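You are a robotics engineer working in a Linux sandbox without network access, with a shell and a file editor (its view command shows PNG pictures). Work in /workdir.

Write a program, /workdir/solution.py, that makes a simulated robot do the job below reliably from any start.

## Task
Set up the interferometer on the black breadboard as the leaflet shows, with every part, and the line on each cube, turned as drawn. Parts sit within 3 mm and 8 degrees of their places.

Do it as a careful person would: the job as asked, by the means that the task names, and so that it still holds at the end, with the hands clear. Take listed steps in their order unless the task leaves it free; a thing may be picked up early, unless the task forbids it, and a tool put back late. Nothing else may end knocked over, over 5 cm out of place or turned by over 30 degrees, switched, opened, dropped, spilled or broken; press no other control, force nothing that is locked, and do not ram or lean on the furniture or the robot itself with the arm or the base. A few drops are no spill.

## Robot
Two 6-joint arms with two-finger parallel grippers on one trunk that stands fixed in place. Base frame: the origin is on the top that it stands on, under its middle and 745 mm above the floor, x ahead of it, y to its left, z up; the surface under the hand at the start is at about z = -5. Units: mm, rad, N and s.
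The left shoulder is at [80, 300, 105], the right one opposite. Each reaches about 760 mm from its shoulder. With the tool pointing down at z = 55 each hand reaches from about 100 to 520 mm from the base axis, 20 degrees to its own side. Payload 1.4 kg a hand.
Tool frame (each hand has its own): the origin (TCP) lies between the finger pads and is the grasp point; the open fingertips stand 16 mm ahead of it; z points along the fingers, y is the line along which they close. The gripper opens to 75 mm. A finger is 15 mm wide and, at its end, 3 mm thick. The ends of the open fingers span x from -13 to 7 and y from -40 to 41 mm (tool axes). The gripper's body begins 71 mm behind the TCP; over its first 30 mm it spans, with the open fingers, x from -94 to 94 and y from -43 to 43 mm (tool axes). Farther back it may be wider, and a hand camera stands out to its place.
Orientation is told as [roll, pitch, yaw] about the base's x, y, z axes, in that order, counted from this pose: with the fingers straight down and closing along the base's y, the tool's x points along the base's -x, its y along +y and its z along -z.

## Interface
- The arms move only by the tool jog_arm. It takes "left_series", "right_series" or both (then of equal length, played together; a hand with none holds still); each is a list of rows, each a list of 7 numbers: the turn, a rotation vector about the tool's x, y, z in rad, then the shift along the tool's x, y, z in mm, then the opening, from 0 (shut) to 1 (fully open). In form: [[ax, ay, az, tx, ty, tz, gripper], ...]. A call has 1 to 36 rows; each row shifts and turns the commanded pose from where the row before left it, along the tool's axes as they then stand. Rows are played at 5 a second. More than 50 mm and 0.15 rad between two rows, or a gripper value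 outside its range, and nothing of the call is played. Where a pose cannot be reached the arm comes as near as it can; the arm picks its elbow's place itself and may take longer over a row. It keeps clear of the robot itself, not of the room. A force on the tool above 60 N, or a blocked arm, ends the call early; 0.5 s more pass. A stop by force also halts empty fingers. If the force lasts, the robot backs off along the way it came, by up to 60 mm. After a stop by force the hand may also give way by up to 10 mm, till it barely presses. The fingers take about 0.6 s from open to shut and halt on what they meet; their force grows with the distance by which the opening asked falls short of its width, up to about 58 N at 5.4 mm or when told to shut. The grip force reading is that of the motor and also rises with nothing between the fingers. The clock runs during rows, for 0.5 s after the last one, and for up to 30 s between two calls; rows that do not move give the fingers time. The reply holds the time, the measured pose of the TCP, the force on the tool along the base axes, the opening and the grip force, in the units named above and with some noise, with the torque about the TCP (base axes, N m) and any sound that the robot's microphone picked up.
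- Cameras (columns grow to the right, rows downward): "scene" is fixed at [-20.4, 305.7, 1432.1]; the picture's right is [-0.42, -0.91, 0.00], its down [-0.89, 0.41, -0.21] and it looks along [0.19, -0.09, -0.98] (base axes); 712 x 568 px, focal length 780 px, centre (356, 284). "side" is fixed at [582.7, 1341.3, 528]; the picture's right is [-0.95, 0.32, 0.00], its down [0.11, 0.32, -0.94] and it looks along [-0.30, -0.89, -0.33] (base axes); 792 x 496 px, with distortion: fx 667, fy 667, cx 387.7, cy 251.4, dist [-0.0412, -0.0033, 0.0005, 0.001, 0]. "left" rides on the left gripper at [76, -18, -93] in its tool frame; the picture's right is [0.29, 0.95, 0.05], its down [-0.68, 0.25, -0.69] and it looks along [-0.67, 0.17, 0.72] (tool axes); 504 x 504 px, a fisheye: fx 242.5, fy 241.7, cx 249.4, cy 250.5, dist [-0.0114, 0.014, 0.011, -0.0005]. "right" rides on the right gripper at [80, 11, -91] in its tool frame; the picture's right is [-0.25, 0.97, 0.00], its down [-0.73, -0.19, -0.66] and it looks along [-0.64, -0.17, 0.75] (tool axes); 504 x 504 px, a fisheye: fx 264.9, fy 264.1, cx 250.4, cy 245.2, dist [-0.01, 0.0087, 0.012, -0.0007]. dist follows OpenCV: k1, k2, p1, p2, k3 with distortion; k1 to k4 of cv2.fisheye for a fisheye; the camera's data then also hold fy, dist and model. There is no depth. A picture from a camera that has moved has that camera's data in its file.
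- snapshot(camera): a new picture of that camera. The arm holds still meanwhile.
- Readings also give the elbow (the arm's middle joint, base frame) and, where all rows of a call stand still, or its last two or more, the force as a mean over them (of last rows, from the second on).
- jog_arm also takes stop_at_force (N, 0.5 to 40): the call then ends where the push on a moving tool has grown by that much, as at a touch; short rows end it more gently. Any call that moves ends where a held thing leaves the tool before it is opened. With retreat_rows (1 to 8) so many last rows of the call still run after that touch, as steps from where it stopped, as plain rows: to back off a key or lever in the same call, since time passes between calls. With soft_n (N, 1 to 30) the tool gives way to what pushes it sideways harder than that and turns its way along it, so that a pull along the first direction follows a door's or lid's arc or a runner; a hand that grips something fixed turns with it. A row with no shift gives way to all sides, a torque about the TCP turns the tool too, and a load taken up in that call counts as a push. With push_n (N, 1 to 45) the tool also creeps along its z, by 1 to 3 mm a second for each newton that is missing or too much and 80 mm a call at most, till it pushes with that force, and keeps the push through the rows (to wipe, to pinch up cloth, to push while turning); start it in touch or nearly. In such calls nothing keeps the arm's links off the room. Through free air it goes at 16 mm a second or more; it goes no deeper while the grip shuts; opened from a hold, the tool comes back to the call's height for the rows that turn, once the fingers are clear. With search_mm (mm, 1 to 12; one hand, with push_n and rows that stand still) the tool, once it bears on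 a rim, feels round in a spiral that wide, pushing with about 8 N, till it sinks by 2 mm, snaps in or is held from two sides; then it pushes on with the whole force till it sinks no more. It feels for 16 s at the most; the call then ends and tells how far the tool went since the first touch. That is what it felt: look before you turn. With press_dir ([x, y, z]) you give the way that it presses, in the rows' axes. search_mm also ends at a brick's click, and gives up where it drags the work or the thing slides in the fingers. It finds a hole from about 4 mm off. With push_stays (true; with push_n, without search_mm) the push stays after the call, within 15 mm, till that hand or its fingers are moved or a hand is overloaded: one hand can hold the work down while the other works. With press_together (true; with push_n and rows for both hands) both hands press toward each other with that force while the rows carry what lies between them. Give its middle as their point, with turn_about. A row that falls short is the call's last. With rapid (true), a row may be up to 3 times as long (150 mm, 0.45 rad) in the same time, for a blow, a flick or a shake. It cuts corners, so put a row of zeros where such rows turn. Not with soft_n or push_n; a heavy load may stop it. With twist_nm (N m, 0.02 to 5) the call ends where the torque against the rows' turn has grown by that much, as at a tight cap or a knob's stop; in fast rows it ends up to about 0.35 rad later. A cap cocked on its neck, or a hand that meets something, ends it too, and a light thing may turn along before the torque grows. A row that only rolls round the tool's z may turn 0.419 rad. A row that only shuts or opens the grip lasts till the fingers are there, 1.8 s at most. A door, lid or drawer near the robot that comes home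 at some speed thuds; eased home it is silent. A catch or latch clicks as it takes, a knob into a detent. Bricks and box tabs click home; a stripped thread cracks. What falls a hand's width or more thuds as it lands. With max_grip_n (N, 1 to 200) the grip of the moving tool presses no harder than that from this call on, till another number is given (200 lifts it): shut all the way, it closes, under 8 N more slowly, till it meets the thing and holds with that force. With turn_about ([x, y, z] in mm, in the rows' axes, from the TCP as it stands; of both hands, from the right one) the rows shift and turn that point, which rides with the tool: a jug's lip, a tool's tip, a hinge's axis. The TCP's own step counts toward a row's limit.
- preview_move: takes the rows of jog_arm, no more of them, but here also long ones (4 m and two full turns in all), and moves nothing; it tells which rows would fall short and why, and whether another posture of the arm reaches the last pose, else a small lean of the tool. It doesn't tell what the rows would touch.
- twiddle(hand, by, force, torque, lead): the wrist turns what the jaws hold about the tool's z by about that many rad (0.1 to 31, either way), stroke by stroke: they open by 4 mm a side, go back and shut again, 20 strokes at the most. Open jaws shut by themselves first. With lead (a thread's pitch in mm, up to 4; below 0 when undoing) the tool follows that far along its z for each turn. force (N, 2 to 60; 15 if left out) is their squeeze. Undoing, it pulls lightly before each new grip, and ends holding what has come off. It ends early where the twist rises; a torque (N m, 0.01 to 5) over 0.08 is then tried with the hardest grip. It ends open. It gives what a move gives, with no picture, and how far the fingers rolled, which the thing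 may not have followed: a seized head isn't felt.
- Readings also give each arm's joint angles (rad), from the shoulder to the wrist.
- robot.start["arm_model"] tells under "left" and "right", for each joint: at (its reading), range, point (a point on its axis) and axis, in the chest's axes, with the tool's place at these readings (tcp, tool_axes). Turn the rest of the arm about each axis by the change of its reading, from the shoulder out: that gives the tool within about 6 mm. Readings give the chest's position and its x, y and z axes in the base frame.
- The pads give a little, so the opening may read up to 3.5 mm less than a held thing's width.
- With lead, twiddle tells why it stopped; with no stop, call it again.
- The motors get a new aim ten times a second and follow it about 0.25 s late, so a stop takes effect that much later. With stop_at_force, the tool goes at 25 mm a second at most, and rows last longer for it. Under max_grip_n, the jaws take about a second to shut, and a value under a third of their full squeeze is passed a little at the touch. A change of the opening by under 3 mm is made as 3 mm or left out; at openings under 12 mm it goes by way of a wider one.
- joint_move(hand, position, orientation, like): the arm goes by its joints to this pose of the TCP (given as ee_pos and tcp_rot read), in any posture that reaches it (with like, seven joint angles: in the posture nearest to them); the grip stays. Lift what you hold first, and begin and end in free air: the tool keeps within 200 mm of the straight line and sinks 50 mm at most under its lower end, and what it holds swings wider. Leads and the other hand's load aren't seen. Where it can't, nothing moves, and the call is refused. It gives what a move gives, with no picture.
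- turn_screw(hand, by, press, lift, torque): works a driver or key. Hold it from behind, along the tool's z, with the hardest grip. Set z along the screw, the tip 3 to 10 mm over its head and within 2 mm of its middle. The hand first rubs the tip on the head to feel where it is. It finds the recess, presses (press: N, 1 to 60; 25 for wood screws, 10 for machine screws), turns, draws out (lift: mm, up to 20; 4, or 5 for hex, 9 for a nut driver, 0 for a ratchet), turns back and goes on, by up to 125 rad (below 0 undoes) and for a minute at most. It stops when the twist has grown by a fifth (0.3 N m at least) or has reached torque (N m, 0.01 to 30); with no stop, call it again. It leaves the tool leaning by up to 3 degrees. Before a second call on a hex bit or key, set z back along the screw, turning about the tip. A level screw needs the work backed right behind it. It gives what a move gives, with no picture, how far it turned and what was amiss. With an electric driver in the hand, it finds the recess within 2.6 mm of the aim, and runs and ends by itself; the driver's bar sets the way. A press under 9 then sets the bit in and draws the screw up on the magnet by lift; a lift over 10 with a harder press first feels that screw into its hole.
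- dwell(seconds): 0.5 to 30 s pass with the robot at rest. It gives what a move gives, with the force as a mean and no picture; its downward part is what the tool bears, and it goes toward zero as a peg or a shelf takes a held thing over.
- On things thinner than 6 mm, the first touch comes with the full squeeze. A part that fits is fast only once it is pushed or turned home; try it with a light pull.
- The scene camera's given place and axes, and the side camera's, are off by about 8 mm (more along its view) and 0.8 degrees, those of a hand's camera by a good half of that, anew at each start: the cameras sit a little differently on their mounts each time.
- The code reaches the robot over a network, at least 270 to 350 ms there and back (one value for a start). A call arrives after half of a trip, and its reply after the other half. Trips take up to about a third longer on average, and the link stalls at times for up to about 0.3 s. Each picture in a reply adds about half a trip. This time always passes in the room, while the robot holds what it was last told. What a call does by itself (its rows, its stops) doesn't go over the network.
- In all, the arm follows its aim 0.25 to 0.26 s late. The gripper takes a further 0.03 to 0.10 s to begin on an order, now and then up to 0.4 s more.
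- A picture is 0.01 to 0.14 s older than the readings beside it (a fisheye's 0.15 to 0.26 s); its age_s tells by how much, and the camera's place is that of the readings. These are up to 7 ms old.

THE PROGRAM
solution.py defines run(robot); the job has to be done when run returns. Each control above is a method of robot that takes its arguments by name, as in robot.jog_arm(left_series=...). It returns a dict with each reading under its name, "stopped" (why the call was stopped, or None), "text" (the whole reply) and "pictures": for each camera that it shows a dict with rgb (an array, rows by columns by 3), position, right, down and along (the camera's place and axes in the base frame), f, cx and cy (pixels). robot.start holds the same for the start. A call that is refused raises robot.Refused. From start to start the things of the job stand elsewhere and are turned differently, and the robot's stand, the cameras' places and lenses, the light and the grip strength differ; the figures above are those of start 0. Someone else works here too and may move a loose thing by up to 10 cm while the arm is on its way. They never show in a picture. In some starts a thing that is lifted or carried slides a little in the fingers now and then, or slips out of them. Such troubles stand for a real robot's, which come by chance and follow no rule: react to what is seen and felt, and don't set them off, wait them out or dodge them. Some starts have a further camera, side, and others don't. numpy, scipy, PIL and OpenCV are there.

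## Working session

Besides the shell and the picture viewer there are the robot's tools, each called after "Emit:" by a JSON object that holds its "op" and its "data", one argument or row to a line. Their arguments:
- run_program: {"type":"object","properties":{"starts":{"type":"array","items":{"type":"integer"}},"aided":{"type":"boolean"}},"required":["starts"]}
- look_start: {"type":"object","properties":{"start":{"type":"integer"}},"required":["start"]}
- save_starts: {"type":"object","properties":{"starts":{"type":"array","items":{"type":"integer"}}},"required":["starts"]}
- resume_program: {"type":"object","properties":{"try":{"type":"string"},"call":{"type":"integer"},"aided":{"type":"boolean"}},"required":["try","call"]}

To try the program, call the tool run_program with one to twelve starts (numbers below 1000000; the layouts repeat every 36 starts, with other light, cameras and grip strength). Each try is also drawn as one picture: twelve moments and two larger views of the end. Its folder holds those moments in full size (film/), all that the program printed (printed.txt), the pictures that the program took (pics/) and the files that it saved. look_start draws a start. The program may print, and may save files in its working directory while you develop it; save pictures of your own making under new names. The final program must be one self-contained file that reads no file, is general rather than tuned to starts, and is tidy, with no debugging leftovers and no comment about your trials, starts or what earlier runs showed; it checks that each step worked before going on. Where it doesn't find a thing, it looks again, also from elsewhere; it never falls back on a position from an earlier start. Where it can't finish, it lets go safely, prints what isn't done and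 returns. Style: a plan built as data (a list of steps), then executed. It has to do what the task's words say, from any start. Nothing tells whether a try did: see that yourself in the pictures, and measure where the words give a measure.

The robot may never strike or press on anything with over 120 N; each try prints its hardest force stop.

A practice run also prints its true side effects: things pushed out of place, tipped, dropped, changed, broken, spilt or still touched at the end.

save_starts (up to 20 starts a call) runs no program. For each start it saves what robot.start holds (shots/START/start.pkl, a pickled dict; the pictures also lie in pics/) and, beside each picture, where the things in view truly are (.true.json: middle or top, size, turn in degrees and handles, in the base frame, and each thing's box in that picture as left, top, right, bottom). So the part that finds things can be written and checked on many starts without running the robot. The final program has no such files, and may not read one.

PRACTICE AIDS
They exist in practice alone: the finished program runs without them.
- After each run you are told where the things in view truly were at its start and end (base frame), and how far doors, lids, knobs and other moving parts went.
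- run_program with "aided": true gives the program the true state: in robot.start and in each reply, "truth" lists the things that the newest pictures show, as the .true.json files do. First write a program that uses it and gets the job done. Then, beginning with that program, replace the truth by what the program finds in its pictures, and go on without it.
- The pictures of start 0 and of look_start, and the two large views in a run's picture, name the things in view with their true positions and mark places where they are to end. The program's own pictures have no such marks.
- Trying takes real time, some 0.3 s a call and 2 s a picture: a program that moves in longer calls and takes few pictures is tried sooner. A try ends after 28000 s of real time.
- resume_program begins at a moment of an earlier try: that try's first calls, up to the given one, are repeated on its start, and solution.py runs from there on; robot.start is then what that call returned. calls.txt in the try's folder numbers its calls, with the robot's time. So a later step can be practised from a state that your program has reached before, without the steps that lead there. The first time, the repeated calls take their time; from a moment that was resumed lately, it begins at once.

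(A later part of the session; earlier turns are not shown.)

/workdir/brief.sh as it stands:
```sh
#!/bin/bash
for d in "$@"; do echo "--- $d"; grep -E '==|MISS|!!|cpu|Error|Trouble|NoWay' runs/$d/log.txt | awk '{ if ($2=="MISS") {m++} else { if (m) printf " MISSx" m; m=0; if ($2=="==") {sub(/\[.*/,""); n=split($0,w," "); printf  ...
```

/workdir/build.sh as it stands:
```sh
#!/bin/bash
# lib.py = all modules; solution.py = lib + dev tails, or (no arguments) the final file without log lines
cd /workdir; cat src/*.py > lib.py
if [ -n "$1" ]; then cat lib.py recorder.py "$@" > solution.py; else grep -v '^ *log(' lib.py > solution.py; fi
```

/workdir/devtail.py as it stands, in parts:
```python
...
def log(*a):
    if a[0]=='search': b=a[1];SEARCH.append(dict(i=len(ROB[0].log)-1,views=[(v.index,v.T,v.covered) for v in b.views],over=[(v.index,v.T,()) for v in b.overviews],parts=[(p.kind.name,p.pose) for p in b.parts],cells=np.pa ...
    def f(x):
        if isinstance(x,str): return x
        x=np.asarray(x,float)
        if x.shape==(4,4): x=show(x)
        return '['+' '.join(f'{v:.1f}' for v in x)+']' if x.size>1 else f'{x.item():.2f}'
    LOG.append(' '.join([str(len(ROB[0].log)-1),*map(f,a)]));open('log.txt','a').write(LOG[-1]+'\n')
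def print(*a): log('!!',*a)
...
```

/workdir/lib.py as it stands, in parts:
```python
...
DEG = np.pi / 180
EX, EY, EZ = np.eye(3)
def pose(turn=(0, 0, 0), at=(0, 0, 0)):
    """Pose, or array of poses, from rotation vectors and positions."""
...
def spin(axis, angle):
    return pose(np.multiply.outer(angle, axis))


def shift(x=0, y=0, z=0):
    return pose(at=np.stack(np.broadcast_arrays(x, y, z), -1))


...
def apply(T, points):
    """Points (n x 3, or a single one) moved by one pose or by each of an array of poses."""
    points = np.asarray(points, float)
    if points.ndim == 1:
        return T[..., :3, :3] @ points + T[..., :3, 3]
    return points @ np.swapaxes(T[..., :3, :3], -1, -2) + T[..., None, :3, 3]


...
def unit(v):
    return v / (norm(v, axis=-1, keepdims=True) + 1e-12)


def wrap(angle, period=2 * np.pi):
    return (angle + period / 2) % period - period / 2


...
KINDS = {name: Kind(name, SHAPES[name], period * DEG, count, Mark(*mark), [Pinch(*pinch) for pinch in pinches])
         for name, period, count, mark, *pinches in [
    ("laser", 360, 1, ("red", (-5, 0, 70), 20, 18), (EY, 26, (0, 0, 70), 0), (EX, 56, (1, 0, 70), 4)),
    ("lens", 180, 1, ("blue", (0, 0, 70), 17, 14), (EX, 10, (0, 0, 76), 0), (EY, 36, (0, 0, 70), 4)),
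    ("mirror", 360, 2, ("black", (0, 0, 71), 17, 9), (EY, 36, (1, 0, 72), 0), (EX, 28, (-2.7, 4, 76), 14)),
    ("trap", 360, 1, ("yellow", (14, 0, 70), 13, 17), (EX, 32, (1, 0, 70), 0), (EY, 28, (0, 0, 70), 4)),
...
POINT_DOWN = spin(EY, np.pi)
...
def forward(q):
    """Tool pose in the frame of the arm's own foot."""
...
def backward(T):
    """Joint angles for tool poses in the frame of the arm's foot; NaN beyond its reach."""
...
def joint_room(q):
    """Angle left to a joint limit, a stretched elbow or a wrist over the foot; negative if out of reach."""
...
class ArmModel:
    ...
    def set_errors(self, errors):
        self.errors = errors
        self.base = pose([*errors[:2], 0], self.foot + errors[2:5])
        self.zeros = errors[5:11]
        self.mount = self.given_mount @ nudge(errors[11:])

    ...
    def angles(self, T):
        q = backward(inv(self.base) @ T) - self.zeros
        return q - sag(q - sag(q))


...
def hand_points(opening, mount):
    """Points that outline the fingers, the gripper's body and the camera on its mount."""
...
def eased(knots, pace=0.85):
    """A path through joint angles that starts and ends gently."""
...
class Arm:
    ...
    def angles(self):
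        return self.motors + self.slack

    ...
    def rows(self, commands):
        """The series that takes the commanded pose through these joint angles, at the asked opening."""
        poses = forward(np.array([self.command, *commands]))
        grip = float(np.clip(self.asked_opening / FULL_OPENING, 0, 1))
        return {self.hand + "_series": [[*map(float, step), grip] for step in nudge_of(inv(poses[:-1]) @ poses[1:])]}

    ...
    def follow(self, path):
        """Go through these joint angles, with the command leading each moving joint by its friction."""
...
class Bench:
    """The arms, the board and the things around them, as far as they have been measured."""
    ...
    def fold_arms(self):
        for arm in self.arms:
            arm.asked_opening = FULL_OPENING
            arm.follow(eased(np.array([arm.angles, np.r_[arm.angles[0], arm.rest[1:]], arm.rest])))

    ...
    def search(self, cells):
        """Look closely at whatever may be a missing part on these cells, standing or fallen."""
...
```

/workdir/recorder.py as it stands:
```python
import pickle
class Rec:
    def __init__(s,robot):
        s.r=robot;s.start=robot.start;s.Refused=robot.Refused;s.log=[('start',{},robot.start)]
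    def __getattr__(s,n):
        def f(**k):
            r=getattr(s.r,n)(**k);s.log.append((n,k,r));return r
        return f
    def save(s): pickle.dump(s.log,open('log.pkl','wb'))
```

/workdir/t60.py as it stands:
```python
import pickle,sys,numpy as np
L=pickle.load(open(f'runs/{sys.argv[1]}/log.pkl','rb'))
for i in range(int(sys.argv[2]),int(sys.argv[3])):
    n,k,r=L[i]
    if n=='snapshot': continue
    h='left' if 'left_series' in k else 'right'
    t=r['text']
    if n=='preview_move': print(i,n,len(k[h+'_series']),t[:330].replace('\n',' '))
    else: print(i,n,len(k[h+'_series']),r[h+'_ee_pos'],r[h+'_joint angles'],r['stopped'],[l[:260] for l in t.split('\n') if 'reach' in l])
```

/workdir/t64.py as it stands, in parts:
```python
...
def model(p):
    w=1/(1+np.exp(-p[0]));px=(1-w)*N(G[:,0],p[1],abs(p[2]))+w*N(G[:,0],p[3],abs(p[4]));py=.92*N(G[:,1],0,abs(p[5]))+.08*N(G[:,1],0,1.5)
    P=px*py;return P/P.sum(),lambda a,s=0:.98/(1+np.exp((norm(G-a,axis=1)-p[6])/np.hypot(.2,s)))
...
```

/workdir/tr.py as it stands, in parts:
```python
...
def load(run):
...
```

```bash
cd /workdir && ./brief.sh 026_start52; python3 t60.py 026_start52 412 424; python3 - <<'E'
import pickle
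L=pickle.load(open('runs/026_start52/log.pkl','rb'))
for i in (416,417):
    print(L[i][0],L[i][2]['text'])
E
sed -n 410,420p runs/026_start52/calls.txt | cut -c1-150; ls runs/026_start52
```

```text
--- 026_start52
 | 157 plate-h r 2.55/-24 | 180 platform l 4.05/-12 | 205 platform r 5.80/-36 | 231 trap l 7.09/0 | 254 trap r 1.45/-24 | 276 screen l 4.47/-24 | 302 screen r 0.48/-24 | 325 lens r 1.90/-24 MISSx2 | 364 laser l 2.02/-24 | 392 mirror r 2.15/-24 | 415 mirror r 9.57/12 | 420 mirror r 21.06/12
425 !! Setback: no hand can get at the part.
 | 425 mirror r 9.57/12 | 430 mirror r 21.06/12
435 !! Setback: no hand can get at the part.
 | 467 mirror r 9.84/12 | 472 mirror r 20.06/12
477 !! Setback: no hand can get at the part.
 | 484 cube r 6.59/-6 | 505 plate r 5.52/-18 | 524 cube r 9.69/0
559 !! Not done: the mirror at (100, -75).
559 cpu 164.07 MB 706.51
412 jog_arm 3 [294.3, -67.5, 89.1] [0.782, 0.105, 0.0, 1.852, 0.869, 1.59, 0.075] None []
413 jog_arm 3 [294.3, -67.5, 89.1] [0.782, 0.105, 0.0, 1.852, 0.869, 1.59, 0.075] None []
414 jog_arm 9 [298.0, -66.7, 139.5] [0.775, 0.094, 0.0, 1.665, 1.052, 1.59, 0.073] None []
416 preview_move 19 right hand would fall short: row 17, 18, 19 (row 17: the arm would meet the robot's body; short by 5.0 mm and 0.052 rad; no clear posture reaches the last pose from here)
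417 preview_move 35 right hand would fall short: row 16, 17, 18, 19, 20, 21, 22, 23, 24, 25, 26, 27, 28, 29, 30, 31, 32, 33, 34, 35 (row 16: the arm would meet the robot's body; short by 3.0 mm and 0.017 rad; no clear posture reaches the last pose from here)
418 preview_move 18 right hand would fall short: row 17, 18 (row 17: the arm would meet the robot's body; short by 25.0 mm and 0.122 rad; no clear posture reaches the last pose from here)
419 preview_move 22 right hand would fall short: row 8, 9, 10, 11, 12, 13, 14, 15, 16, 17, 18, 19, 20, 21, 22 (row 8: the arm would meet the robot's body; short by 7.0 mm and 0.052 rad; no clear posture reaches the last pose from here)
420 preview_move 20 right hand would fall short: row 19, 20 (row 19: the arm would meet the robot's body; short by 7.0 mm and 0.017 rad; no clear posture reaches the last pose from here)
421 preview_move 23 right hand would fall short: row 21, 22, 23 (row 21: the arm would meet the robot's body; short by 10.0 mm and 0.052 rad; no clear posture reaches the last pose from here)
422 preview_move 24 right hand would fall short: row 10, 11, 12, 13, 14, 15, 16, 17, 18, 19, 20, 21, 22, 23, 24 (row 10: the arm would meet the robot's body; short by 10.0 mm and 0.017 rad; no clear posture reaches the last pose from here)
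423 preview_move 25 right hand would fall short: row 24, 25 (row 24: the arm would meet the robot's body; short by 11.0 mm and 0.017 rad; no clear posture reaches the last pose from here)
preview_move right hand would fall short: row 17, 18, 19 (row 17: the arm would meet the robot's body; short by 5.0 mm and 0.052 rad; no clear posture reaches the last pose from here)
preview_move right hand would fall short: row 16, 17, 18, 19, 20, 21, 22, 23, 24, 25, 26, 27, 28, 29, 30, 31, 32, 33, 34, 35 (row 16: the arm would meet the robot's body; short by 3.0 mm and 0.017 rad; no clear posture reaches the last pose from here)
410 851.5 s jog_arm
411 854.7 s jog_arm
412 856.1 s jog_arm
413 857.7 s jog_arm
414 860.3 s jog_arm
415 860.6 s snapshot
416 863.1 s preview_move
417 863.5 s preview_move
418 863.9 s preview_move
419 864.4 s preview_move
420 864.8 s preview_move
calls.txt
dump.pkl
film
film.png
log.pkl
log.txt
pics
printed.txt
solution.py
```

```bash
cd /workdir && cat src/b_shapes_kit.py; sed -n 1,140p src/i_bench.py
```

```text
# The kit at nominal size. Each part's origin is under its foot and its x is its optical axis.
POST_RADIUS = 6.0


def post(top):
    return pillar((0, top), POST_RADIUS, "steel", detail=3)


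def cube(body, top):
    return Shape(box(24.9, 24.9, (0, 25.3), body), box(24.6, 24.6, (25.3, 25.5), top),
                 box(29.5, 3.2, (25.5, 25.7), "ink", EZ * 45 * DEG), gap=2.8)


SHAPES = {
    "laser": Shape(post(52), box(21.1, 25.2, (51.4, 84.6), "black"), barrel((-26.5, 20.5), 8.4, "red"),
                   barrel((20.5, 28.5), 6, "brass"), box((-8, 5), 4, (84.6, 85), "yellow")),
    "lens": Shape(post(53), barrel((-5, 5), 17.6, "blue"), barrel((-5, 5), 11.7, None)),
    "mirror": Shape(post(53), box((-5.6, 2.5), 35, (52.5, 87.5), "black"),
                    box((4.7, 9.1), 34.8, (52.6, 87.4), "black"), barrel((9.1, 11.1), 12.6, "steel"),
                    barrel((-16.5, -5.6), 4.5, "brass", 11, 81), barrel((-16.5, -5.6), 4.5, "brass", -11, 59)),
    "trap": Shape(post(58), barrel((-14.6, 10.7), 14, "black"), barrel((10.7, 17), 14.3, "yellow"),
                  barrel((9, 17), 7.8, None)),
    "platform": Shape(post(52), box(34.4, 34.4, (51.2, 57.3), "alloy"),
                      box(34.4, 34.4, (57.3, 63), "alloy"), box(27, 27, (57.3, 63), None)),
    "plate holder": Shape(post(47), box(14.6, 44.6, (46.2, 50), "green"),
                          box(14.6, 44.6, (50, 60.9), "green"), box(7, 37.2, (50, 60.9), None)),
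    "screen": Shape(post(45), box(12, 21.4, (44.4, 51.4), "black"), box(4, 47.8, (50.4, 93.7), "card")),
    "cube": cube("glass", "white"),
    "plate": Shape(box(5.8, 35.4, (0, 45.8), "orange"), barrel((-2.9, 2.9), 9.5, None, z=20)),
}

# A way to grip a part: along which of its axes, how wide it is there, where, and how unwelcome that is.
Pinch = namedtuple("Pinch", "axis width centre price")
# A patch of paint that gives a part away: its centre and radius, and how near it comes to the part's axis.
Mark = namedtuple("Mark", "paint centre radius reach")
# A kind of part; it looks the same after a turn by its period.
Kind = namedtuple("Kind", "name shape period count mark pinches")
KINDS = {name: Kind(name, SHAPES[name], period * DEG, count, Mark(*mark), [Pinch(*pinch) for pinch in pinches])
         for name, period, count, mark, *pinches in [
    ("laser", 360, 1, ("red", (-5, 0, 70), 20, 18), (EY, 26, (0, 0, 70), 0), (EX, 56, (1, 0, 70), 4)),
    ("lens", 180, 1, ("blue", (0, 0, 70), 17, 14), (EX, 10, (0, 0, 76), 0), (EY, 36, (0, 0, 70), 4)),
    ("mirror", 360, 2, ("black", (0, 0, 71), 17, 9), (EY, 36, (1, 0, 72), 0), (EX, 28, (-2.7, 4, 76), 14)),
    ("trap", 360, 1, ("yellow", (14, 0, 70), 13, 17), (EX, 32, (1, 0, 70), 0), (EY, 28, (0, 0, 70), 4)),
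    ("platform", 90, 2, ("alloy", (0, 0, 58), 17, 8), (EY, 35, (0, 0, 57), 0), (EX, 35, (0, 0, 57), 0)),
    ("plate holder", 180, 1, ("green", (0, 0, 54), 17, 6), (EX, 15, (0, 0, 54), 0), (EY, 45, (0, 0, 54), 1)),
    ("screen", 180, 1, ("card", (0, 0, 73), 20, 5), (EX, 4, (0, 0, 72), 0), (EY, 48, (0, 0, 72), 14)),
    ("cube", 180, 2, ("alloy", (0, 0, 25), 10, 5), (EY, 25, (0, 0, 18), 0), (EX, 25, (0, 0, 18), 0)),
    ("plate", 180, 1, ("orange", (0, 0, 24), 19, 11), (EX, 6, (0, 0, 37), 0), (EY, 36, (0, 0, 35), 2)),
]}
# A cube that has fallen over doesn't show a bright top, only the tinge of its glass.
FALLEN_CUBE = KINDS["cube"]._replace(shape=cube("tinge", "shade"), mark=Mark("tinge", (0, 0, 12.7), 12, 5))


# ---------------------------------------------------------------- the bench

HOLDER_TOP, HOLDER_FLOOR = 38, 4
HOLDER = Shape(pillar((0, HOLDER_TOP), 12.5, "black"), box(10, (-21, -12), (22, 32), "black"))
HOLDERS = [(-150, -75), (-87.5, -75), (-25, -75), (100, -75), (-25, 12.5), (37.5, 12.5), (100, 12.5),
           (162.5, 12.5), (100, 75)]
# How far a stand lifts the parts that come in one.
STAND_FLOORS = {"screen": 4, "plate": 5}


def spread_out(points, count):
    """Indices of some of the points, as far from each other as can be."""
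    chosen = [norm(points - points.mean(0), axis=1).argmin()]
    while len(chosen) < min(count, len(points)):
        chosen.append(norm(points[:, None] - points[chosen], axis=2).min(1).argmax())
    return chosen


class Part:
    def __init__(self, kind, pose):
        self.kind, self.pose = kind, pose
        self.has_post = "steel" in kind.shape.paints

    @property
    def fallen(self):
        return lean_of(self.pose) > 0.3


class Bench:
    """The arms, the board and the things around them, as far as they have been measured."""

    def __init__(self, robot):
        self.robot = robot
        self.arms = [Arm(robot, hand) for hand in ("left", "right")]
        self.scene_pose = camera_pose(robot.start["pictures"]["scene"])
        self.overviews = [View(robot.start["pictures"]["scene"], self.scene_pose)]
        self.views, self.parts, self.failed_grips = [], [], []
        self.board, self.size, self.table, self.backdrop = None, 1.0, 0.0, None

    def overview(self):
        view = View(self.robot.snapshot(camera="scene")["pictures"]["scene"], self.scene_pose)
        self.views, self.overviews = [view], self.overviews[:2] + [view]
        return view

    def fold_arms(self):
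        for arm in self.arms:
            arm.asked_opening = FULL_OPENING
            arm.follow(eased(np.array([arm.angles, np.r_[arm.angles[0], arm.rest[1:]], arm.rest])))

    def park(self, room, but=None):
        """Fold the arms out of the way; one that is hemmed in rises first."""
        for arm in 3 * self.arms:
            if arm is not but and np.abs(arm.angles - arm.rest).max() > 0.1:
                try:
                    arm.travel(room, arm.rest)
                except Trouble:
                    arm.rise(50)

    def visit(self, arm, q):
        """Bring the open hand to a viewpoint, if it has a way there."""
        self.park(self.blind_room, but=arm)
        arm.asked_opening = FULL_OPENING
        try:
            arm.travel(self.blind_room, q)
        except Trouble:
            return False
        return True

    def on_board(self, T):
        return rescaled(inv(self.board) @ T, 1 / self.size)

    def holder_gap(self, part):
        return norm(self.on_board(part.pose)[:2, 3] - HOLDERS, axis=1).min()

    def drift(self, view):
        """The small motion from where the arm reckons its view to be to where the board's holes put it."""
        seen = sight_board_closely(view, self.on_board(view.T), 4)
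        if not seen:
            return np.eye(4)
        return fuse(view.T, ARM_NOISE, self.board @ rescaled(seen.camera, self.size), seen.spread) @ inv(view.T)

    def set_board(self, board, size):
        self.board, self.size = board, size
        self.table = board[2, 3] - BOARD_THICK * size
        self.backdrop = backdrop([self.overviews[0], self.overviews[-1]], board, size, self.table)
        self.blind_room = Room(self.table, [np.maximum(heights, PART_HEIGHT + 10) for heights in self.backdrop])

    def room(self, without=None):
        """The obstacles, less the one part that the hand is to touch."""
        things = [(HOLDER, self.board @ shift(x * self.size, y * self.size)) for x, y in HOLDERS]
        things += [(part.kind.shape, part.pose) for part in self.parts if part is not without]
        maps = [heights.copy() for heights in self.backdrop]
        if without:
            own = self.around(without, 32)
            if without.fallen:
                under = np.zeros(own.shape, np.float32)
                for outline in without.kind.shape.outlines:
                    raise_to(under, apply(without.pose, self.size * outline), 1)
                own = cv2.dilate(under, disc(14)) > 0
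            for heights in maps[1:]:
                heights[own] = maps[0][own]
        return Room(self.table, maps, [apply(T, self.size * outline) for shape, T in things for outline in shape.outlines])

    def middle(self, part):
        return apply(part.pose, self.size * part.kind.shape.middle)

    def views_of(self, part, count=4):
        return nearest_views(self.views, apply(part.pose, self.size * np.array(part.kind.mark.centre)), count)

    def find_board(self):
        """Find the board roughly; returns how the scene camera sees it."""
        for _ in range(3):
            view = self.overview()
            for board, size in find_board(view):
                sighting = sight_board(view, rescaled(inv(board) @ view.T, 1 / size))
                if sighting:
                    self.set_board(board, size)
                    return sighting
        raise Trouble("the breadboard isn't in sight")

    def board_viewpoints(self, arm, count):
        """Joint angles, unlike each other, from which the hand's camera sees many holes well."""
        holes = apply(self.board, on_plane(grid(range(-7, 8), range(-3, 4))) * PITCH * self.size)
        shown, eyes = arm.would_see(arm.viewpoints, holes)
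        offsets = holes - eyes
        q = arm.viewpoints[np.sum(shown & (np.sum(offsets ** 2, 2) < -480 * offsets[..., 2]), 1) >= 22]
        q = q[arm.risk(self.blind_room, q) == 0]
        return sorted(q[spread_out(q, count)], key=lambda angles: angles[5]) if len(q) >= count else []

    def calibrate(self):
        """Measure the board and the errors of the arms and cameras. An arm that can't see it stays idle."""
        from_above = self.find_board()
        taken = []
        for arm in self.arms:
            for q in self.board_viewpoints(arm, 14):
                if self.visit(arm, q):
                    view = arm.look()
                    taken.append((arm, arm.angles, view, sight_board(view, self.on_board(view.T))))
        self.park(self.blind_room)
        sightings = [(arm.hand, q, seen) for arm, q, _, seen in taken if seen]
```

View /workdir/shots/16/pics/000_scene.png

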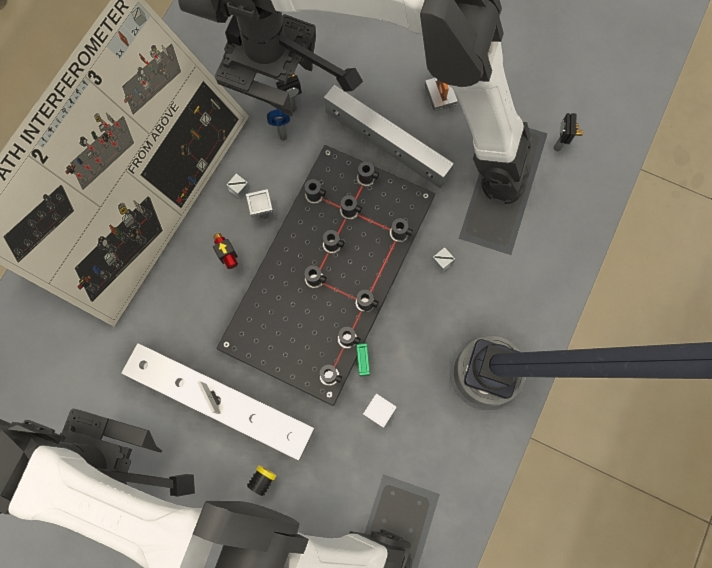

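```bash
cd /workdir && ./build.sh devtail.py && cat > probe.py <<'E'

import re,pickle
def log(*a): pass
def run(robot):
    b=Bench(robot);b.fold_arms();arm=b.arms[1];rng=np.random.default_rng(1);out=[]
    arm.follow(eased(np.array([arm.angles,np.r_[-110*DEG,arm.rest[1:]]])))
    while len(out)<420:
        az,z,lean,aside,turn=rng.uniform((-135,15,-25,-25,-120),(-60,150,40,25,120))
        r=np.linspace(230,50,31)
        q=backward(spin(EZ,az*DEG)@shift(r,0,z-105)@spin(EY,lean*DEG)@spin(EX,aside*DEG)@spin(EZ,turn*DEG)@POINT_DOWN)
        ok=np.logical_and.accumulate(joint_room(q)>0)
        if ok.sum()<18: continue
        q=q[ok];path=np.vstack([np.linspace(arm.command,q[0],6)[1:-1],q])
        try: t=robot.preview_move(**arm.rows(path))['text']
        except robot.Refused as e: t='REFUSED '+str(e)
        out.append((path,t))
    pickle.dump((out,arm.model.mount),open('probe.pkl','wb'))
E
cat lib.py probe.py > solution.py
```

```text
(no output)
```

Emit:
{"op": "run_program", "data": {
  "starts": [52],
  "aided": true
}}

```text
start 52: the program ran to its end; ended at 143 s after 423 calls; force stops 0; side effects: none; picture: runs/027_start52/film.png
truly, at the start (base frame, mm): diode laser middle [424.0, -38.0, 42.0], turned -43.0 degrees; expander lens middle [423.0, -264.0, 43.0], turned 28.0 degrees; cube platform middle [135.0, 108.0, 31.0], turned 76.0 degrees; cube platform middle [405.0, -128.0, 31.0], turned -58.0 degrees; steering mirror middle [-9.0, -388.0, 43.0], turned 103.0 degrees; steering mirror middle [428.0, -320.0, 43.0], turned -139.0 degrees; phase plate holder middle [180.0, 48.0, 30.0], turned -66.0 degrees; fringe screen middle [365.0, 169.0, 50.0], turned -43.0 degrees; beam trap middle [258.0, 250.0, 41.0],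 turned -12.0 degrees; beam splitter cube middle [114.0, -144.0, 12.0], turned 149.0 degrees; beam splitter cube middle [459.0, -156.0, 12.0], turned 160.0 degrees; phase plate middle [202.0, -418.0, 27.0], turned 125.0 degrees; post stand middle [365.0, 169.0, 14.0], turned -96.0 degrees; post stand middle [259.0, -308.0, 24.0], turned 73.0 degrees; phase plate stand middle [202.0, -418.0, 8.0], turned -55.0 degrees; leaflet middle [614.0, -98.0, 126.0], turned -100.0 degrees
truly, at the end (base frame, mm): diode laser middle [424.0, -38.0, 42.0], turned -43.0 degrees; expander lens middle [423.0, -264.0, 43.0], turned 28.0 degrees; cube platform middle [135.0, 108.0, 31.0], turned 76.0 degrees; cube platform middle [405.0, -128.0, 31.0], turned -58.0 degrees; steering mirror middle [-9.0, -388.0, 43.0], turned 103.0 degrees; steering mirror middle [428.0, -320.0, 43.0], turned -139.0 degrees; phase plate holder middle [180.0, 48.0, 30.0], turned -66.0 degrees; fringe screen middle [365.0, 169.0, 50.0], turned -43.0 degrees; beam trap middle [258.0, 250.0, 41.0], turned -12.0 degrees; beam splitter cube middle [114.0, -144.0, 12.0], turned 149.0 degrees; beam splitter cube middle [459.0, -156.0, 12.0], turned 160.0 degrees; phase plate middle [202.0, -418.0, 27.0], turned 125.0 degrees; lamp puck middle [197.0, -585.0, 16.0], turned -79.0 degrees; rod stand middle [233.0, -676.0, 13.0], turned -98.0 degrees; phase plate stand middle [202.0, -418.0, 8.0], turned -55.0 degrees
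```

```bash
cd /workdir && ./build.sh devtail.py && cat > t74.py <<'E'
from dev import *
import re,collections
out,mount=pickle.load(open('runs/027_start52/probe.pkl','rb'))
why=collections.Counter();B=[];OK=[]
for path,t in out:
    m=re.search(r'\(row (\d+): ([^;]*);',t)
    why[m.group(2) if m else t[:40]]+=1
    n=int(m.group(1))-1 if m else len(path)
    if 'REFUSED' in t: continue
    OK+=list(path[4:n])
    if m and n>4 and 'body' in m.group(2): B.append((path[n-1],path[n]))
print(why,len(B),len(OK))
B=np.array(B);OK=np.array(OK);pickle.dump((B,OK,mount),open('b/self.pkl','wb'))
for a,b in B[:45]:
    T=forward(b);c=(T@mount)[:3,3];bk=apply(T,np.array([-94,0,-75.]))
    print(np.round(b/DEG).astype(int),'tcp r,z',round(norm(T[:2,3])),round(T[2,3]+105),'cam',round(norm(c[:2])),round(c[2]+105),round(wrap(np.arctan2(c[1],c[0])-b[0],2*np.pi)/DEG),'back',round(norm(bk[:2])),round(bk[2]+105))
E
python3 t74.py
```

```text
Counter({"the arm would meet the robot's body": 359, 'every row is in reach': 61}) 359 7753
[-111  -30   48   77   14   13] tcp r,z 92 88 cam 59 189 78 back 175 147
[-99 -20  51  60 -15  59] tcp r,z 140 33 cam 144 103 38 back 201 125
[-37 -31  50  77 -17 -68] tcp r,z 128 88 cam 141 199 -63 back 136 130
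[-102   -4   45   65   12  -33] tcp r,z 122 31 cam 84 130 -27 back 226 88
[-78 -15  52  62  -4  93] tcp r,z 152 20 cam 213 102 33 back 166 101
[-68  -7  41  84  -5 -51] tcp r,z 98 84 cam 121 196 -49 back 174 115
[-131  -35   44   85   19   24] tcp r,z 98 121 cam 84 225 86 back 155 175
[-111   -7   48   65   12  -77] tcp r,z 134 16 cam 160 95 -38 back 191 99
[-115  -16   47   76   15 -113] tcp r,z 134 44 cam 195 104 -29 back 144 145
[-65   7  36  76  -5 -61] tcp r,z 152 48 cam 179 156 -37 back 217 86
[-139  -47   41   81   -4   36] tcp r,z 92 126 cam 78 196 79 back 149 222
[-71 -17  49  64 -24  70] tcp r,z 146 39 cam 155 92 30 back 203 140
[-89  -1  43  65  -2 -41] tcp r,z 140 29 cam 121 137 -36 back 227 78
[-118  -27   57   53   13  -50] tcp r,z 146 25 cam 100 92 -41 back 202 122
[-136  -21   46   68    8    0] tcp r,z 116 66 cam 48 163 28 back 213 134
[-107  -39   61   56  -11   45] tcp r,z 122 30 cam 101 96 52 back 177 128
[-108  -28   47   68  -21   20] tcp r,z 128 81 cam 53 147 27 back 208 168
[-88   1  36  78  -4  73] tcp r,z 146 55 cam 205 137 34 back 208 117
[-100  -24   51   69   17   51] tcp r,z 134 69 cam 144 180 57 back 171 113
[-52 -16  51  61 -12 -53] tcp r,z 146 40 cam 134 146 -51 back 193 92
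[-79  -6  40  73  -6  27] tcp r,z 122 64 cam 104 163 35 back 227 116
[-128   -2   51   59   17   20] tcp r,z 122 17 cam 101 132 46 back 209 49
[-124  -28   54   71   22   67] tcp r,z 140 75 cam 166 189 56 back 139 107
[-112  -31   46   82   11   75] tcp r,z 122 100 cam 169 205 53 back 131 153
[-96 -19  44  73 -18  72] tcp r,z 134 65 cam 159 128 35 back 190 159
[-84 -11  43  83   9 -78] tcp r,z 98 67 cam 147 150 -45 back 165 140
[-115  -30   46   77   15   23] tcp r,z 104 96 cam 81 199 73 back 175 154
[-93 -19  54  43  10 -21] tcp r,z 182 20 cam 89 88 -12 back 253 116
[-69 -40  58  62 -26  91] tcp r,z 152 52 cam 172 102 27 back 152 158
[-119  -40   56   55   13  -40] tcp r,z 146 54 cam 75 108 -41 back 195 159
[-112  -11   52   56    7   60] tcp r,z 158 20 cam 178 122 43 back 202 78
[-91 -47  67  55 -19  36] tcp r,z 110 18 cam 64 68 57 back 166 123
[-148  -19   46   67   18   -4] tcp r,z 128 67 cam 54 162 30 back 220 133
[-118   -8   47   68    1   95] tcp r,z 152 27 cam 227 109 32 back 165 101
[-142  -34   64   49   29  -55] tcp r,z 146 18 cam 86 58 -32 back 187 130
[-57 -11  44  83 -19  87] tcp r,z 98 62 cam 161 113 35 back 166 150
[-120  -26   45   81   -1   13] tcp r,z 68 89 cam 41 192 71 back 173 145
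[-99 -23  45  85 -10  31] tcp r,z 62 91 cam 66 184 66 back 168 147
[-67 -17  45  78  -8 -39] tcp r,z 104 80 cam 91 190 -56 back 181 124
[-115  -23   47   81   -4   95] tcp r,z 110 66 cam 186 142 38 back 131 147
[ -73    3   41   75   15 -103] tcp r,z 140 22 cam 201 78 -29 back 183 116
[-76 -13  48  60  -2 -22] tcp r,z 140 37 cam 77 134 -29 back 231 104
[-94 -34  42  72 -10   2] tcp r,z 122 106 cam 28 178 9 back 200 196
[-102  -24   47   81  -13   93] tcp r,z 104 67 cam 171 131 36 back 140 160
[-129  -19   41   81   21  -10] tcp r,z 104 101 cam 37 201 32 back 201 155
```

```bash
cd /workdir && cat > t75.py <<'E'
from dev import *
from scipy.optimize import least_squares
B,OK,mount=pickle.load(open('b/self.pkl','rb'))
q=B.mean(1);T=forward(q);To=forward(OK[::6])
def f(x,T,n,each=False):
    c,h=x[:2],x[2];d=[]
    for s in x[3:].reshape(n,4):
        p=apply(T,s[:3]);d.append(np.hypot(norm(p[:,:2]-c,axis=1),np.maximum(p[:,2]-h,0))-s[3])
    return np.array(d) if each else np.min(d,0)
rng=np.random.default_rng(0)
for n in (1,2,3,4,5):
    best=None
    for k in range(14):
        x0=np.r_[0,0,0,np.array([np.r_[p+rng.normal(0,15,3),90] for p in np.array([(-44,0,-80),mount[:3,3],(0,0,0),(-44,0,-150),(-44,0,-30)])[:n]]).ravel()]
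        r=least_squares(lambda x:np.r_[f(x,T,n),np.minimum(f(x,To,n),0)],x0,loss='soft_l1',f_scale=3,max_nfev=60)
        if best is None or r.cost<best.cost: best=r
    e=f(best.x,T,n);print(n,round(best.cost),e.std().round(1),np.percentile(e,[2,10,50,90,98]).round(1),best.x[:3].round(),best.x[3:].reshape(n,4).round().tolist(),np.bincount(f(best.x,T,n,1).argmin(0)))
print(mount[:3,3])
E
python3 t75.py
```

```text
1 11755 15.8 [-27.9 -16.4   2.1  23.3  38. ] [ -0. -51. -45.] [[-25.0, 1.0, -54.0, 114.0]] [359]
2 9566 13.0 [-27.  -15.4   1.9  18.9  25.7] [  3. -21. -52.] [[-34.0, -0.0, -50.0, 140.0], [92.0, 28.0, -52.0, 64.0]] [313  46]
3 7748 11.3 [-21.  -11.8   0.9  15.1  32.2] [ -1. -49. -49.] [[-1.0, 36.0, -19.0, 73.0], [95.0, 13.0, -39.0, 42.0], [-1.0, -43.0, -14.0, 66.0]] [175  38 146]
4 7748 11.3 [-21.  -11.7   0.9  15.2  32.1] [ -1. -49. -49.] [[-1.0, 36.0, -19.0, 73.0], [95.0, 13.0, -39.0, 42.0], [-1.0, -44.0, -14.0, 66.0], [-63.0, -22.0, -144.0, 101.0]] [176  38 145]
5 6559 10.0 [-17.7 -10.3   1.   14.3  23.7] [ -3. -53. -43.] [[-12.0, -46.0, -39.0, 69.0], [94.0, 10.0, -41.0, 39.0], [-1.0, 37.0, -23.0, 69.0], [2657.0, -1235.0, 310.0, -3745.0], [36.0, -43.0, 43.0, 20.0]] [ 93  35 178   0  53]
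[ 78.15  13.21 -90.82]
```

```bash
cd /workdir && cat > t76.py <<'E'
from dev import *
B,OK,mount=pickle.load(open('b/self.pkl','rb'))
P=apply(forward(OK),hand_points(75.5,mount)).reshape(-1,3)
S=12;xs=np.arange(96,-120,-S);ys=np.arange(48,-170,-S)
print('     '+' '.join(f'{y:4d}' for y in ys))
for x in xs:
    row=[]
    for y in ys:
        m=(np.abs(P[:,0]-x)<S/2)&(np.abs(P[:,1]-y)<S/2);row.append(f'{P[m,2].min()+105:4.0f}' if m.any() else '   .')
    print(f'{x:4d} '+' '.join(row))
E
python3 t76.py
```

```text
       48   36   24   12    0  -12  -24  -36  -48  -60  -72  -84  -96 -108 -120 -132 -144 -156 -168
  96    .  122   67   67   59   52   52   48   45    4    4    2    1    1    1    5   -2   -2   -5
  84  122  111  111   67   67   60   52   52   31    3    2    1    1    9    2   -4   -9  -10  -10
  72  111   99   67   88   60   52   52   60    1    1    1    9   -0   -7  -10  -10  -10  -10   -9
  60  116  116   68   68   60   60   51   51    8    1    9    8   -9  -10   -9    6    3   -3  -11
  48  116  104   68   89   60   53   54   42   42   30    8    3    3    3    3    3   -3   -4   -4
  36  121  121  109  109  139  116   45   45   42   37    7   -2   -2   -4   -4   -4   -4   -4   -4
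  24  121  109  109  140  145  131  105   45   45   45   42   42   -7   -7   -7   -7   -7   -7  -17
  12  193  182  172  157  140  131  102  102   66   45   45   45   25   13    4    4   -2   -2  -18
   0  199  171  171  171  170  147  142  105   87   65   57   45   45   19    2   -3   -3   -5   -5
 -12  172  172  166  155  158  158  150  113   92   63   62   -5    4   13   -4   -4   -3   -3   -3
 -24  168  167  165  154  151  145  139  105   66   64   64   -8   -8   -5   -0   -9   -9   -4   -3
 -36  168  116  136  143  135  135  120   27   62   20  -10  -11   -8   -8   -5   -5   -5   -9   -9
 -48  165  169  116  106   97   24   23   23    5   14   13  -11  -11   -8   -8   -8   -5   -2   -4
 -60  165  116  107  105   46   23   23    5    5    5    5   -5  -11  -11   -8   -8   -8   -5   -5
 -72  146  143   53   53   46   29   24   21    5    5    5   -3   -7  -11  -11  -10   -8  -11  -11
 -84  117  117   49  113   42   35   28   22    8    6    5    3   -3   -7  -11  -11  -10  -12  -12
 -96  138  117   49   49   42   42   29   28   11    9    8    5    3   -3   -7  -11  -11  -10   -8
-108  130  118   45   65   38   31   31   30   24   12   11    9    6    5    3   -7  -11  -11  -10
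```

```bash
cd /workdir && cat > probe.py <<'E'

import re,pickle
def log(*a): pass
def run(robot):
    b=Bench(robot);b.fold_arms();arm=b.arms[1];out=[]
    D=pickle.load(open('/workdir/runs/026_start52/dump.pkl','rb'));arm.model.set_errors(D['errors']['right']);s=D['size']
    P=[T for k,T in D['parts'] if k=='mirror' and T[0,3]<50][0]
    arm.asked_opening=52
    arm.follow(eased(np.array([arm.angles,np.r_[-125*DEG,arm.rest[1:]]])))
    u=unit((P-arm.foot)[:3,3]*(1,1,0))
    for pi,pinch in enumerate(KINDS['mirror'].pinches):
      across=pose(Rotation.align_vectors(pinch.axis,EY)[0].as_rotvec(),s*np.array(pinch.centre))
      for flip in (0,180):
        for lean in range(-48,49,6):
          for h in (0,16,35,55):
            T=shift(z=h)@P@across@spin(EZ,flip*DEG)@POINT_DOWN@spin(EY,lean*DEG)@shift(z=-2)
            r=np.arange(90,-31,-5.)
            q=arm.model.angles(pose(at=np.outer(r,u))@T)
            jr=joint_room(q);ok=jr>-0.02;k=list(r).index(0)
            if not ok[k]: out.append((pi,flip,lean,h,q[k],jr[k],None,None));continue
            lo=k
            while lo>0 and ok[lo-1]: lo-=1
            hi=k
            while hi<len(r)-1 and ok[hi+1]: hi+=1
            path=np.vstack([np.linspace(arm.command,q[lo],6)[1:-1],q[lo:hi+1]])
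            try: t=robot.preview_move(**arm.rows(path))['text']
            except robot.Refused as e: t='REFUSED '+str(e)
            out.append((pi,flip,lean,h,q[k],jr[k],np.r_[[999]*4,r[lo:hi+1]],t))
    pickle.dump(out,open('probe.pkl','wb'))
E
cat lib.py probe.py > solution.py
```

```text
(no output)
```

Emit:
{"op": "run_program", "data": {
  "starts": [52],
  "aided": true
}}

```text
start 52: the program ran to its end; ended at 37 s after 78 calls; force stops 0; side effects: none; picture: runs/028_start52/film.png
truly, at the start (base frame, mm): diode laser middle [424.0, -38.0, 42.0], turned -43.0 degrees; expander lens middle [423.0, -264.0, 43.0], turned 28.0 degrees; cube platform middle [135.0, 108.0, 31.0], turned 76.0 degrees; cube platform middle [405.0, -128.0, 31.0], turned -58.0 degrees; steering mirror middle [-9.0, -388.0, 43.0], turned 103.0 degrees; steering mirror middle [428.0, -320.0, 43.0], turned -139.0 degrees; phase plate holder middle [180.0, 48.0, 30.0], turned -66.0 degrees; fringe screen middle [365.0, 169.0, 50.0], turned -43.0 degrees; beam trap middle [258.0, 250.0, 41.0], turned -12.0 degrees; beam splitter cube middle [114.0, -144.0, 12.0], turned 149.0 degrees; beam splitter cube middle [459.0, -156.0, 12.0], turned 160.0 degrees; phase plate middle [202.0, -418.0, 27.0], turned 125.0 degrees; post stand middle [365.0, 169.0, 14.0], turned -96.0 degrees; post stand middle [259.0, -308.0, 24.0], turned 73.0 degrees; phase plate stand middle [202.0, -418.0, 8.0], turned -55.0 degrees; leaflet middle [614.0, -98.0, 126.0], turned -100.0 degrees
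truly, at the end (base frame, mm): diode laser middle [424.0, -38.0, 42.0], turned -43.0 degrees; expander lens middle [423.0, -264.0, 43.0], turned 28.0 degrees; cube platform middle [135.0, 108.0, 31.0], turned 76.0 degrees; cube platform middle [405.0, -128.0, 31.0], turned -58.0 degrees; steering mirror middle [-9.0, -388.0, 43.0], turned 103.0 degrees; steering mirror middle [428.0, -320.0, 43.0], turned -139.0 degrees; phase plate holder middle [180.0, 48.0, 30.0], turned -66.0 degrees; fringe screen middle [365.0, 169.0, 50.0], turned -43.0 degrees; beam trap middle [258.0, 250.0, 41.0], turned -12.0 degrees; beam splitter cube middle [114.0, -144.0, 12.0], turned 149.0 degrees; beam splitter cube middle [459.0, -156.0, 12.0], turned 160.0 degrees; phase plate middle [202.0, -418.0, 27.0], turned 125.0 degrees; lamp puck middle [197.0, -585.0, 16.0], turned -79.0 degrees
```

```bash
cd /workdir && ./build.sh devtail.py && cat > t77.py <<'E'
from dev import *
import re,sys
out=pickle.load(open('runs/028_start52/probe.pkl','rb'))
for n in range(0,len(out),4):
    g=out[n:n+4]
    if all(x[7] is None for x in g): continue
    s=''
    for pi,flip,lean,h,q,jr,r,t in g:
        if t is None: s+=f' | h{h} jr{jr:5.2f}      ';continue
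        m=re.search(r'\(row (\d+): ([^;]*);',t)
        s+=f' | h{h} jr{jr:5.2f} '+(f'{r[int(m.group(1))-1]:4.0f}'+('b' if 'body' in m.group(2) else '?') if m else f'{r[-1]:4.0f}+')
    print(g[0][:3],np.round(g[0][4]/DEG).astype(int),s)
E
python3 t77.py
```

```text
(0, 0, -6) [-102  -44   53   89    7 -117]  | h0 jr-0.01   15b | h16 jr-0.07       | h35 jr-0.13       | h55 jr-0.20      
(0, 0, 18) [-54 -42  59  87 -15 -67]  | h0 jr-0.01   75b | h16 jr-0.04       | h35 jr-0.11       | h55 jr-0.18      
(0, 0, 24) [-45 -38  60  87 -19 -57]  | h0 jr 0.01   75b | h16 jr-0.05       | h35 jr-0.12       | h55 jr-0.20      
(0, 0, 30) [-39 -32  61  87 -21 -49]  | h0 jr 0.02   75b | h16 jr-0.05       | h35 jr-0.13       | h55 jr-0.21      
(0, 0, 36) [-34 -26  62  86 -23 -42]  | h0 jr 0.04   70b | h16 jr-0.04       | h35 jr-0.13       | h55 jr-0.22      
(0, 0, 42) [-30 -19  63  85 -25 -36]  | h0 jr 0.05   90b | h16 jr-0.03       | h35 jr-0.13       | h55 jr-0.22      
(0, 0, 48) [-27 -11  64  84 -26 -31]  | h0 jr 0.08   90b | h16 jr-0.01   65b | h35 jr-0.12       | h55 jr-0.22      
(0, 180, -24) [-101  -49   54   79  -21   63]  | h0 jr-0.01   30b | h16 jr-0.00   20b | h35 jr-0.00   10b | h55 jr-0.03      
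(0, 180, -18) [-111  -46   53   78  -14   53]  | h0 jr 0.02   25b | h16 jr 0.02   20b | h35 jr 0.02   10b | h55 jr-0.00    5b
(0, 180, -12) [-120  -42   52   77   -8   45]  | h0 jr 0.06   20b | h16 jr 0.06   15b | h35 jr 0.06   10b | h55 jr 0.00   10b
(0, 180, -6) [-127  -38   51   77   -3   39]  | h0 jr 0.10   20b | h16 jr 0.10   15b | h35 jr 0.06   15b | h55 jr-0.01   10b
(0, 180, 0) [-132  -33   50   78    1   34]  | h0 jr 0.15   15b | h16 jr 0.12   15b | h35 jr 0.04   10b | h55 jr-0.03      
(0, 180, 6) [-136  -27   48   78    4   29]  | h0 jr 0.17   15b | h16 jr 0.10   10b | h35 jr 0.02   10b | h55 jr-0.05      
(0, 180, 12) [-139  -21   47   80    7   26]  | h0 jr 0.15   10b | h16 jr 0.08   10b | h35 jr 0.00   10b | h55 jr-0.08      
(0, 180, 18) [-142  -16   46   81    9   23]  | h0 jr 0.11    5b | h16 jr 0.06   10b | h35 jr-0.02       | h55 jr-0.11      
(0, 180, 24) [-144  -10   44   82   11   20]  | h0 jr 0.07    5b | h16 jr 0.03   10b | h35 jr-0.05       | h55 jr-0.13      
(0, 180, 30) [-145   -4   43   84   12   18]  | h0 jr 0.04    5b | h16 jr 0.01    5b | h35 jr-0.08       | h55 jr-0.16      
(0, 180, 36) [-147    2   42   85   13   15]  | h0 jr 0.02    0b | h16 jr-0.02   55? | h35 jr-0.10       | h55 jr-0.18      
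(0, 180, 42) [-148    8   40   87   15   13]  | h0 jr 0.00   75? | h16 jr-0.05       | h35 jr-0.13       | h55 jr-0.21      
(0, 180, 48) [-149   13   39   88   15   11]  | h0 jr-0.01   20? | h16 jr-0.07       | h35 jr-0.15       | h55 jr-0.23      
(1, 0, -24) [-134  -51   54   78   21  -56]  | h0 jr-0.04       | h16 jr-0.03       | h35 jr-0.02    0b | h55 jr-0.02    0+
(1, 0, -18) [-124  -48   53   77   14  -47]  | h0 jr 0.02   20b | h16 jr 0.02   15b | h35 jr 0.02    5b | h55 jr 0.02    0b
(1, 0, -12) [-117  -43   51   77    9  -40]  | h0 jr 0.06   20b | h16 jr 0.06   15b | h35 jr 0.06   10b | h55 jr 0.01    0b
(1, 0, -6) [-111  -37   50   77    4  -35]  | h0 jr 0.11   15b | h16 jr 0.11   10b | h35 jr 0.06   10b | h55 jr-0.01    5b
(1, 0, 0) [-107  -32   48   78    1  -31]  | h0 jr 0.16   10b | h16 jr 0.11   10b | h35 jr 0.04   10b | h55 jr-0.04      
(1, 0, 6) [-104  -26   47   79   -2  -28]  | h0 jr 0.15   10b | h16 jr 0.09   10b | h35 jr 0.01   10b | h55 jr-0.07      
(1, 0, 12) [-101  -20   45   81   -4  -25]  | h0 jr 0.13    5b | h16 jr 0.06   10b | h35 jr-0.02   10b | h55 jr-0.09      
(1, 0, 18) [-99 -14  44  82  -5 -22]  | h0 jr 0.11    5b | h16 jr 0.04   10b | h35 jr-0.04       | h55 jr-0.12      
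(1, 0, 24) [-97  -8  43  83  -7 -20]  | h0 jr 0.08    5b | h16 jr 0.01   10b | h35 jr-0.07       | h55 jr-0.15      
(1, 0, 30) [-96  -2  41  85  -8 -18]  | h0 jr 0.05    5b | h16 jr-0.02   70? | h35 jr-0.10       | h55 jr-0.18      
(1, 0, 36) [-95   3  40  87  -9 -16]  | h0 jr 0.02   80? | h16 jr-0.05       | h35 jr-0.13       | h55 jr-0.21      
(1, 0, 42) [-94   9  39  88 -10 -14]  | h0 jr-0.01   20? | h16 jr-0.07       | h35 jr-0.15       | h55 jr-0.24      
(1, 180, 42) [143 -24  65  88  28  31]  | h0 jr-0.00  999b | h16 jr-0.09       | h35 jr-0.18       | h55 jr-0.28      
(1, 180, 48) [140 -16  66  86  29  25]  | h0 jr 0.03  999b | h16 jr-0.07       | h35 jr-0.17       | h55 jr-0.27      
```

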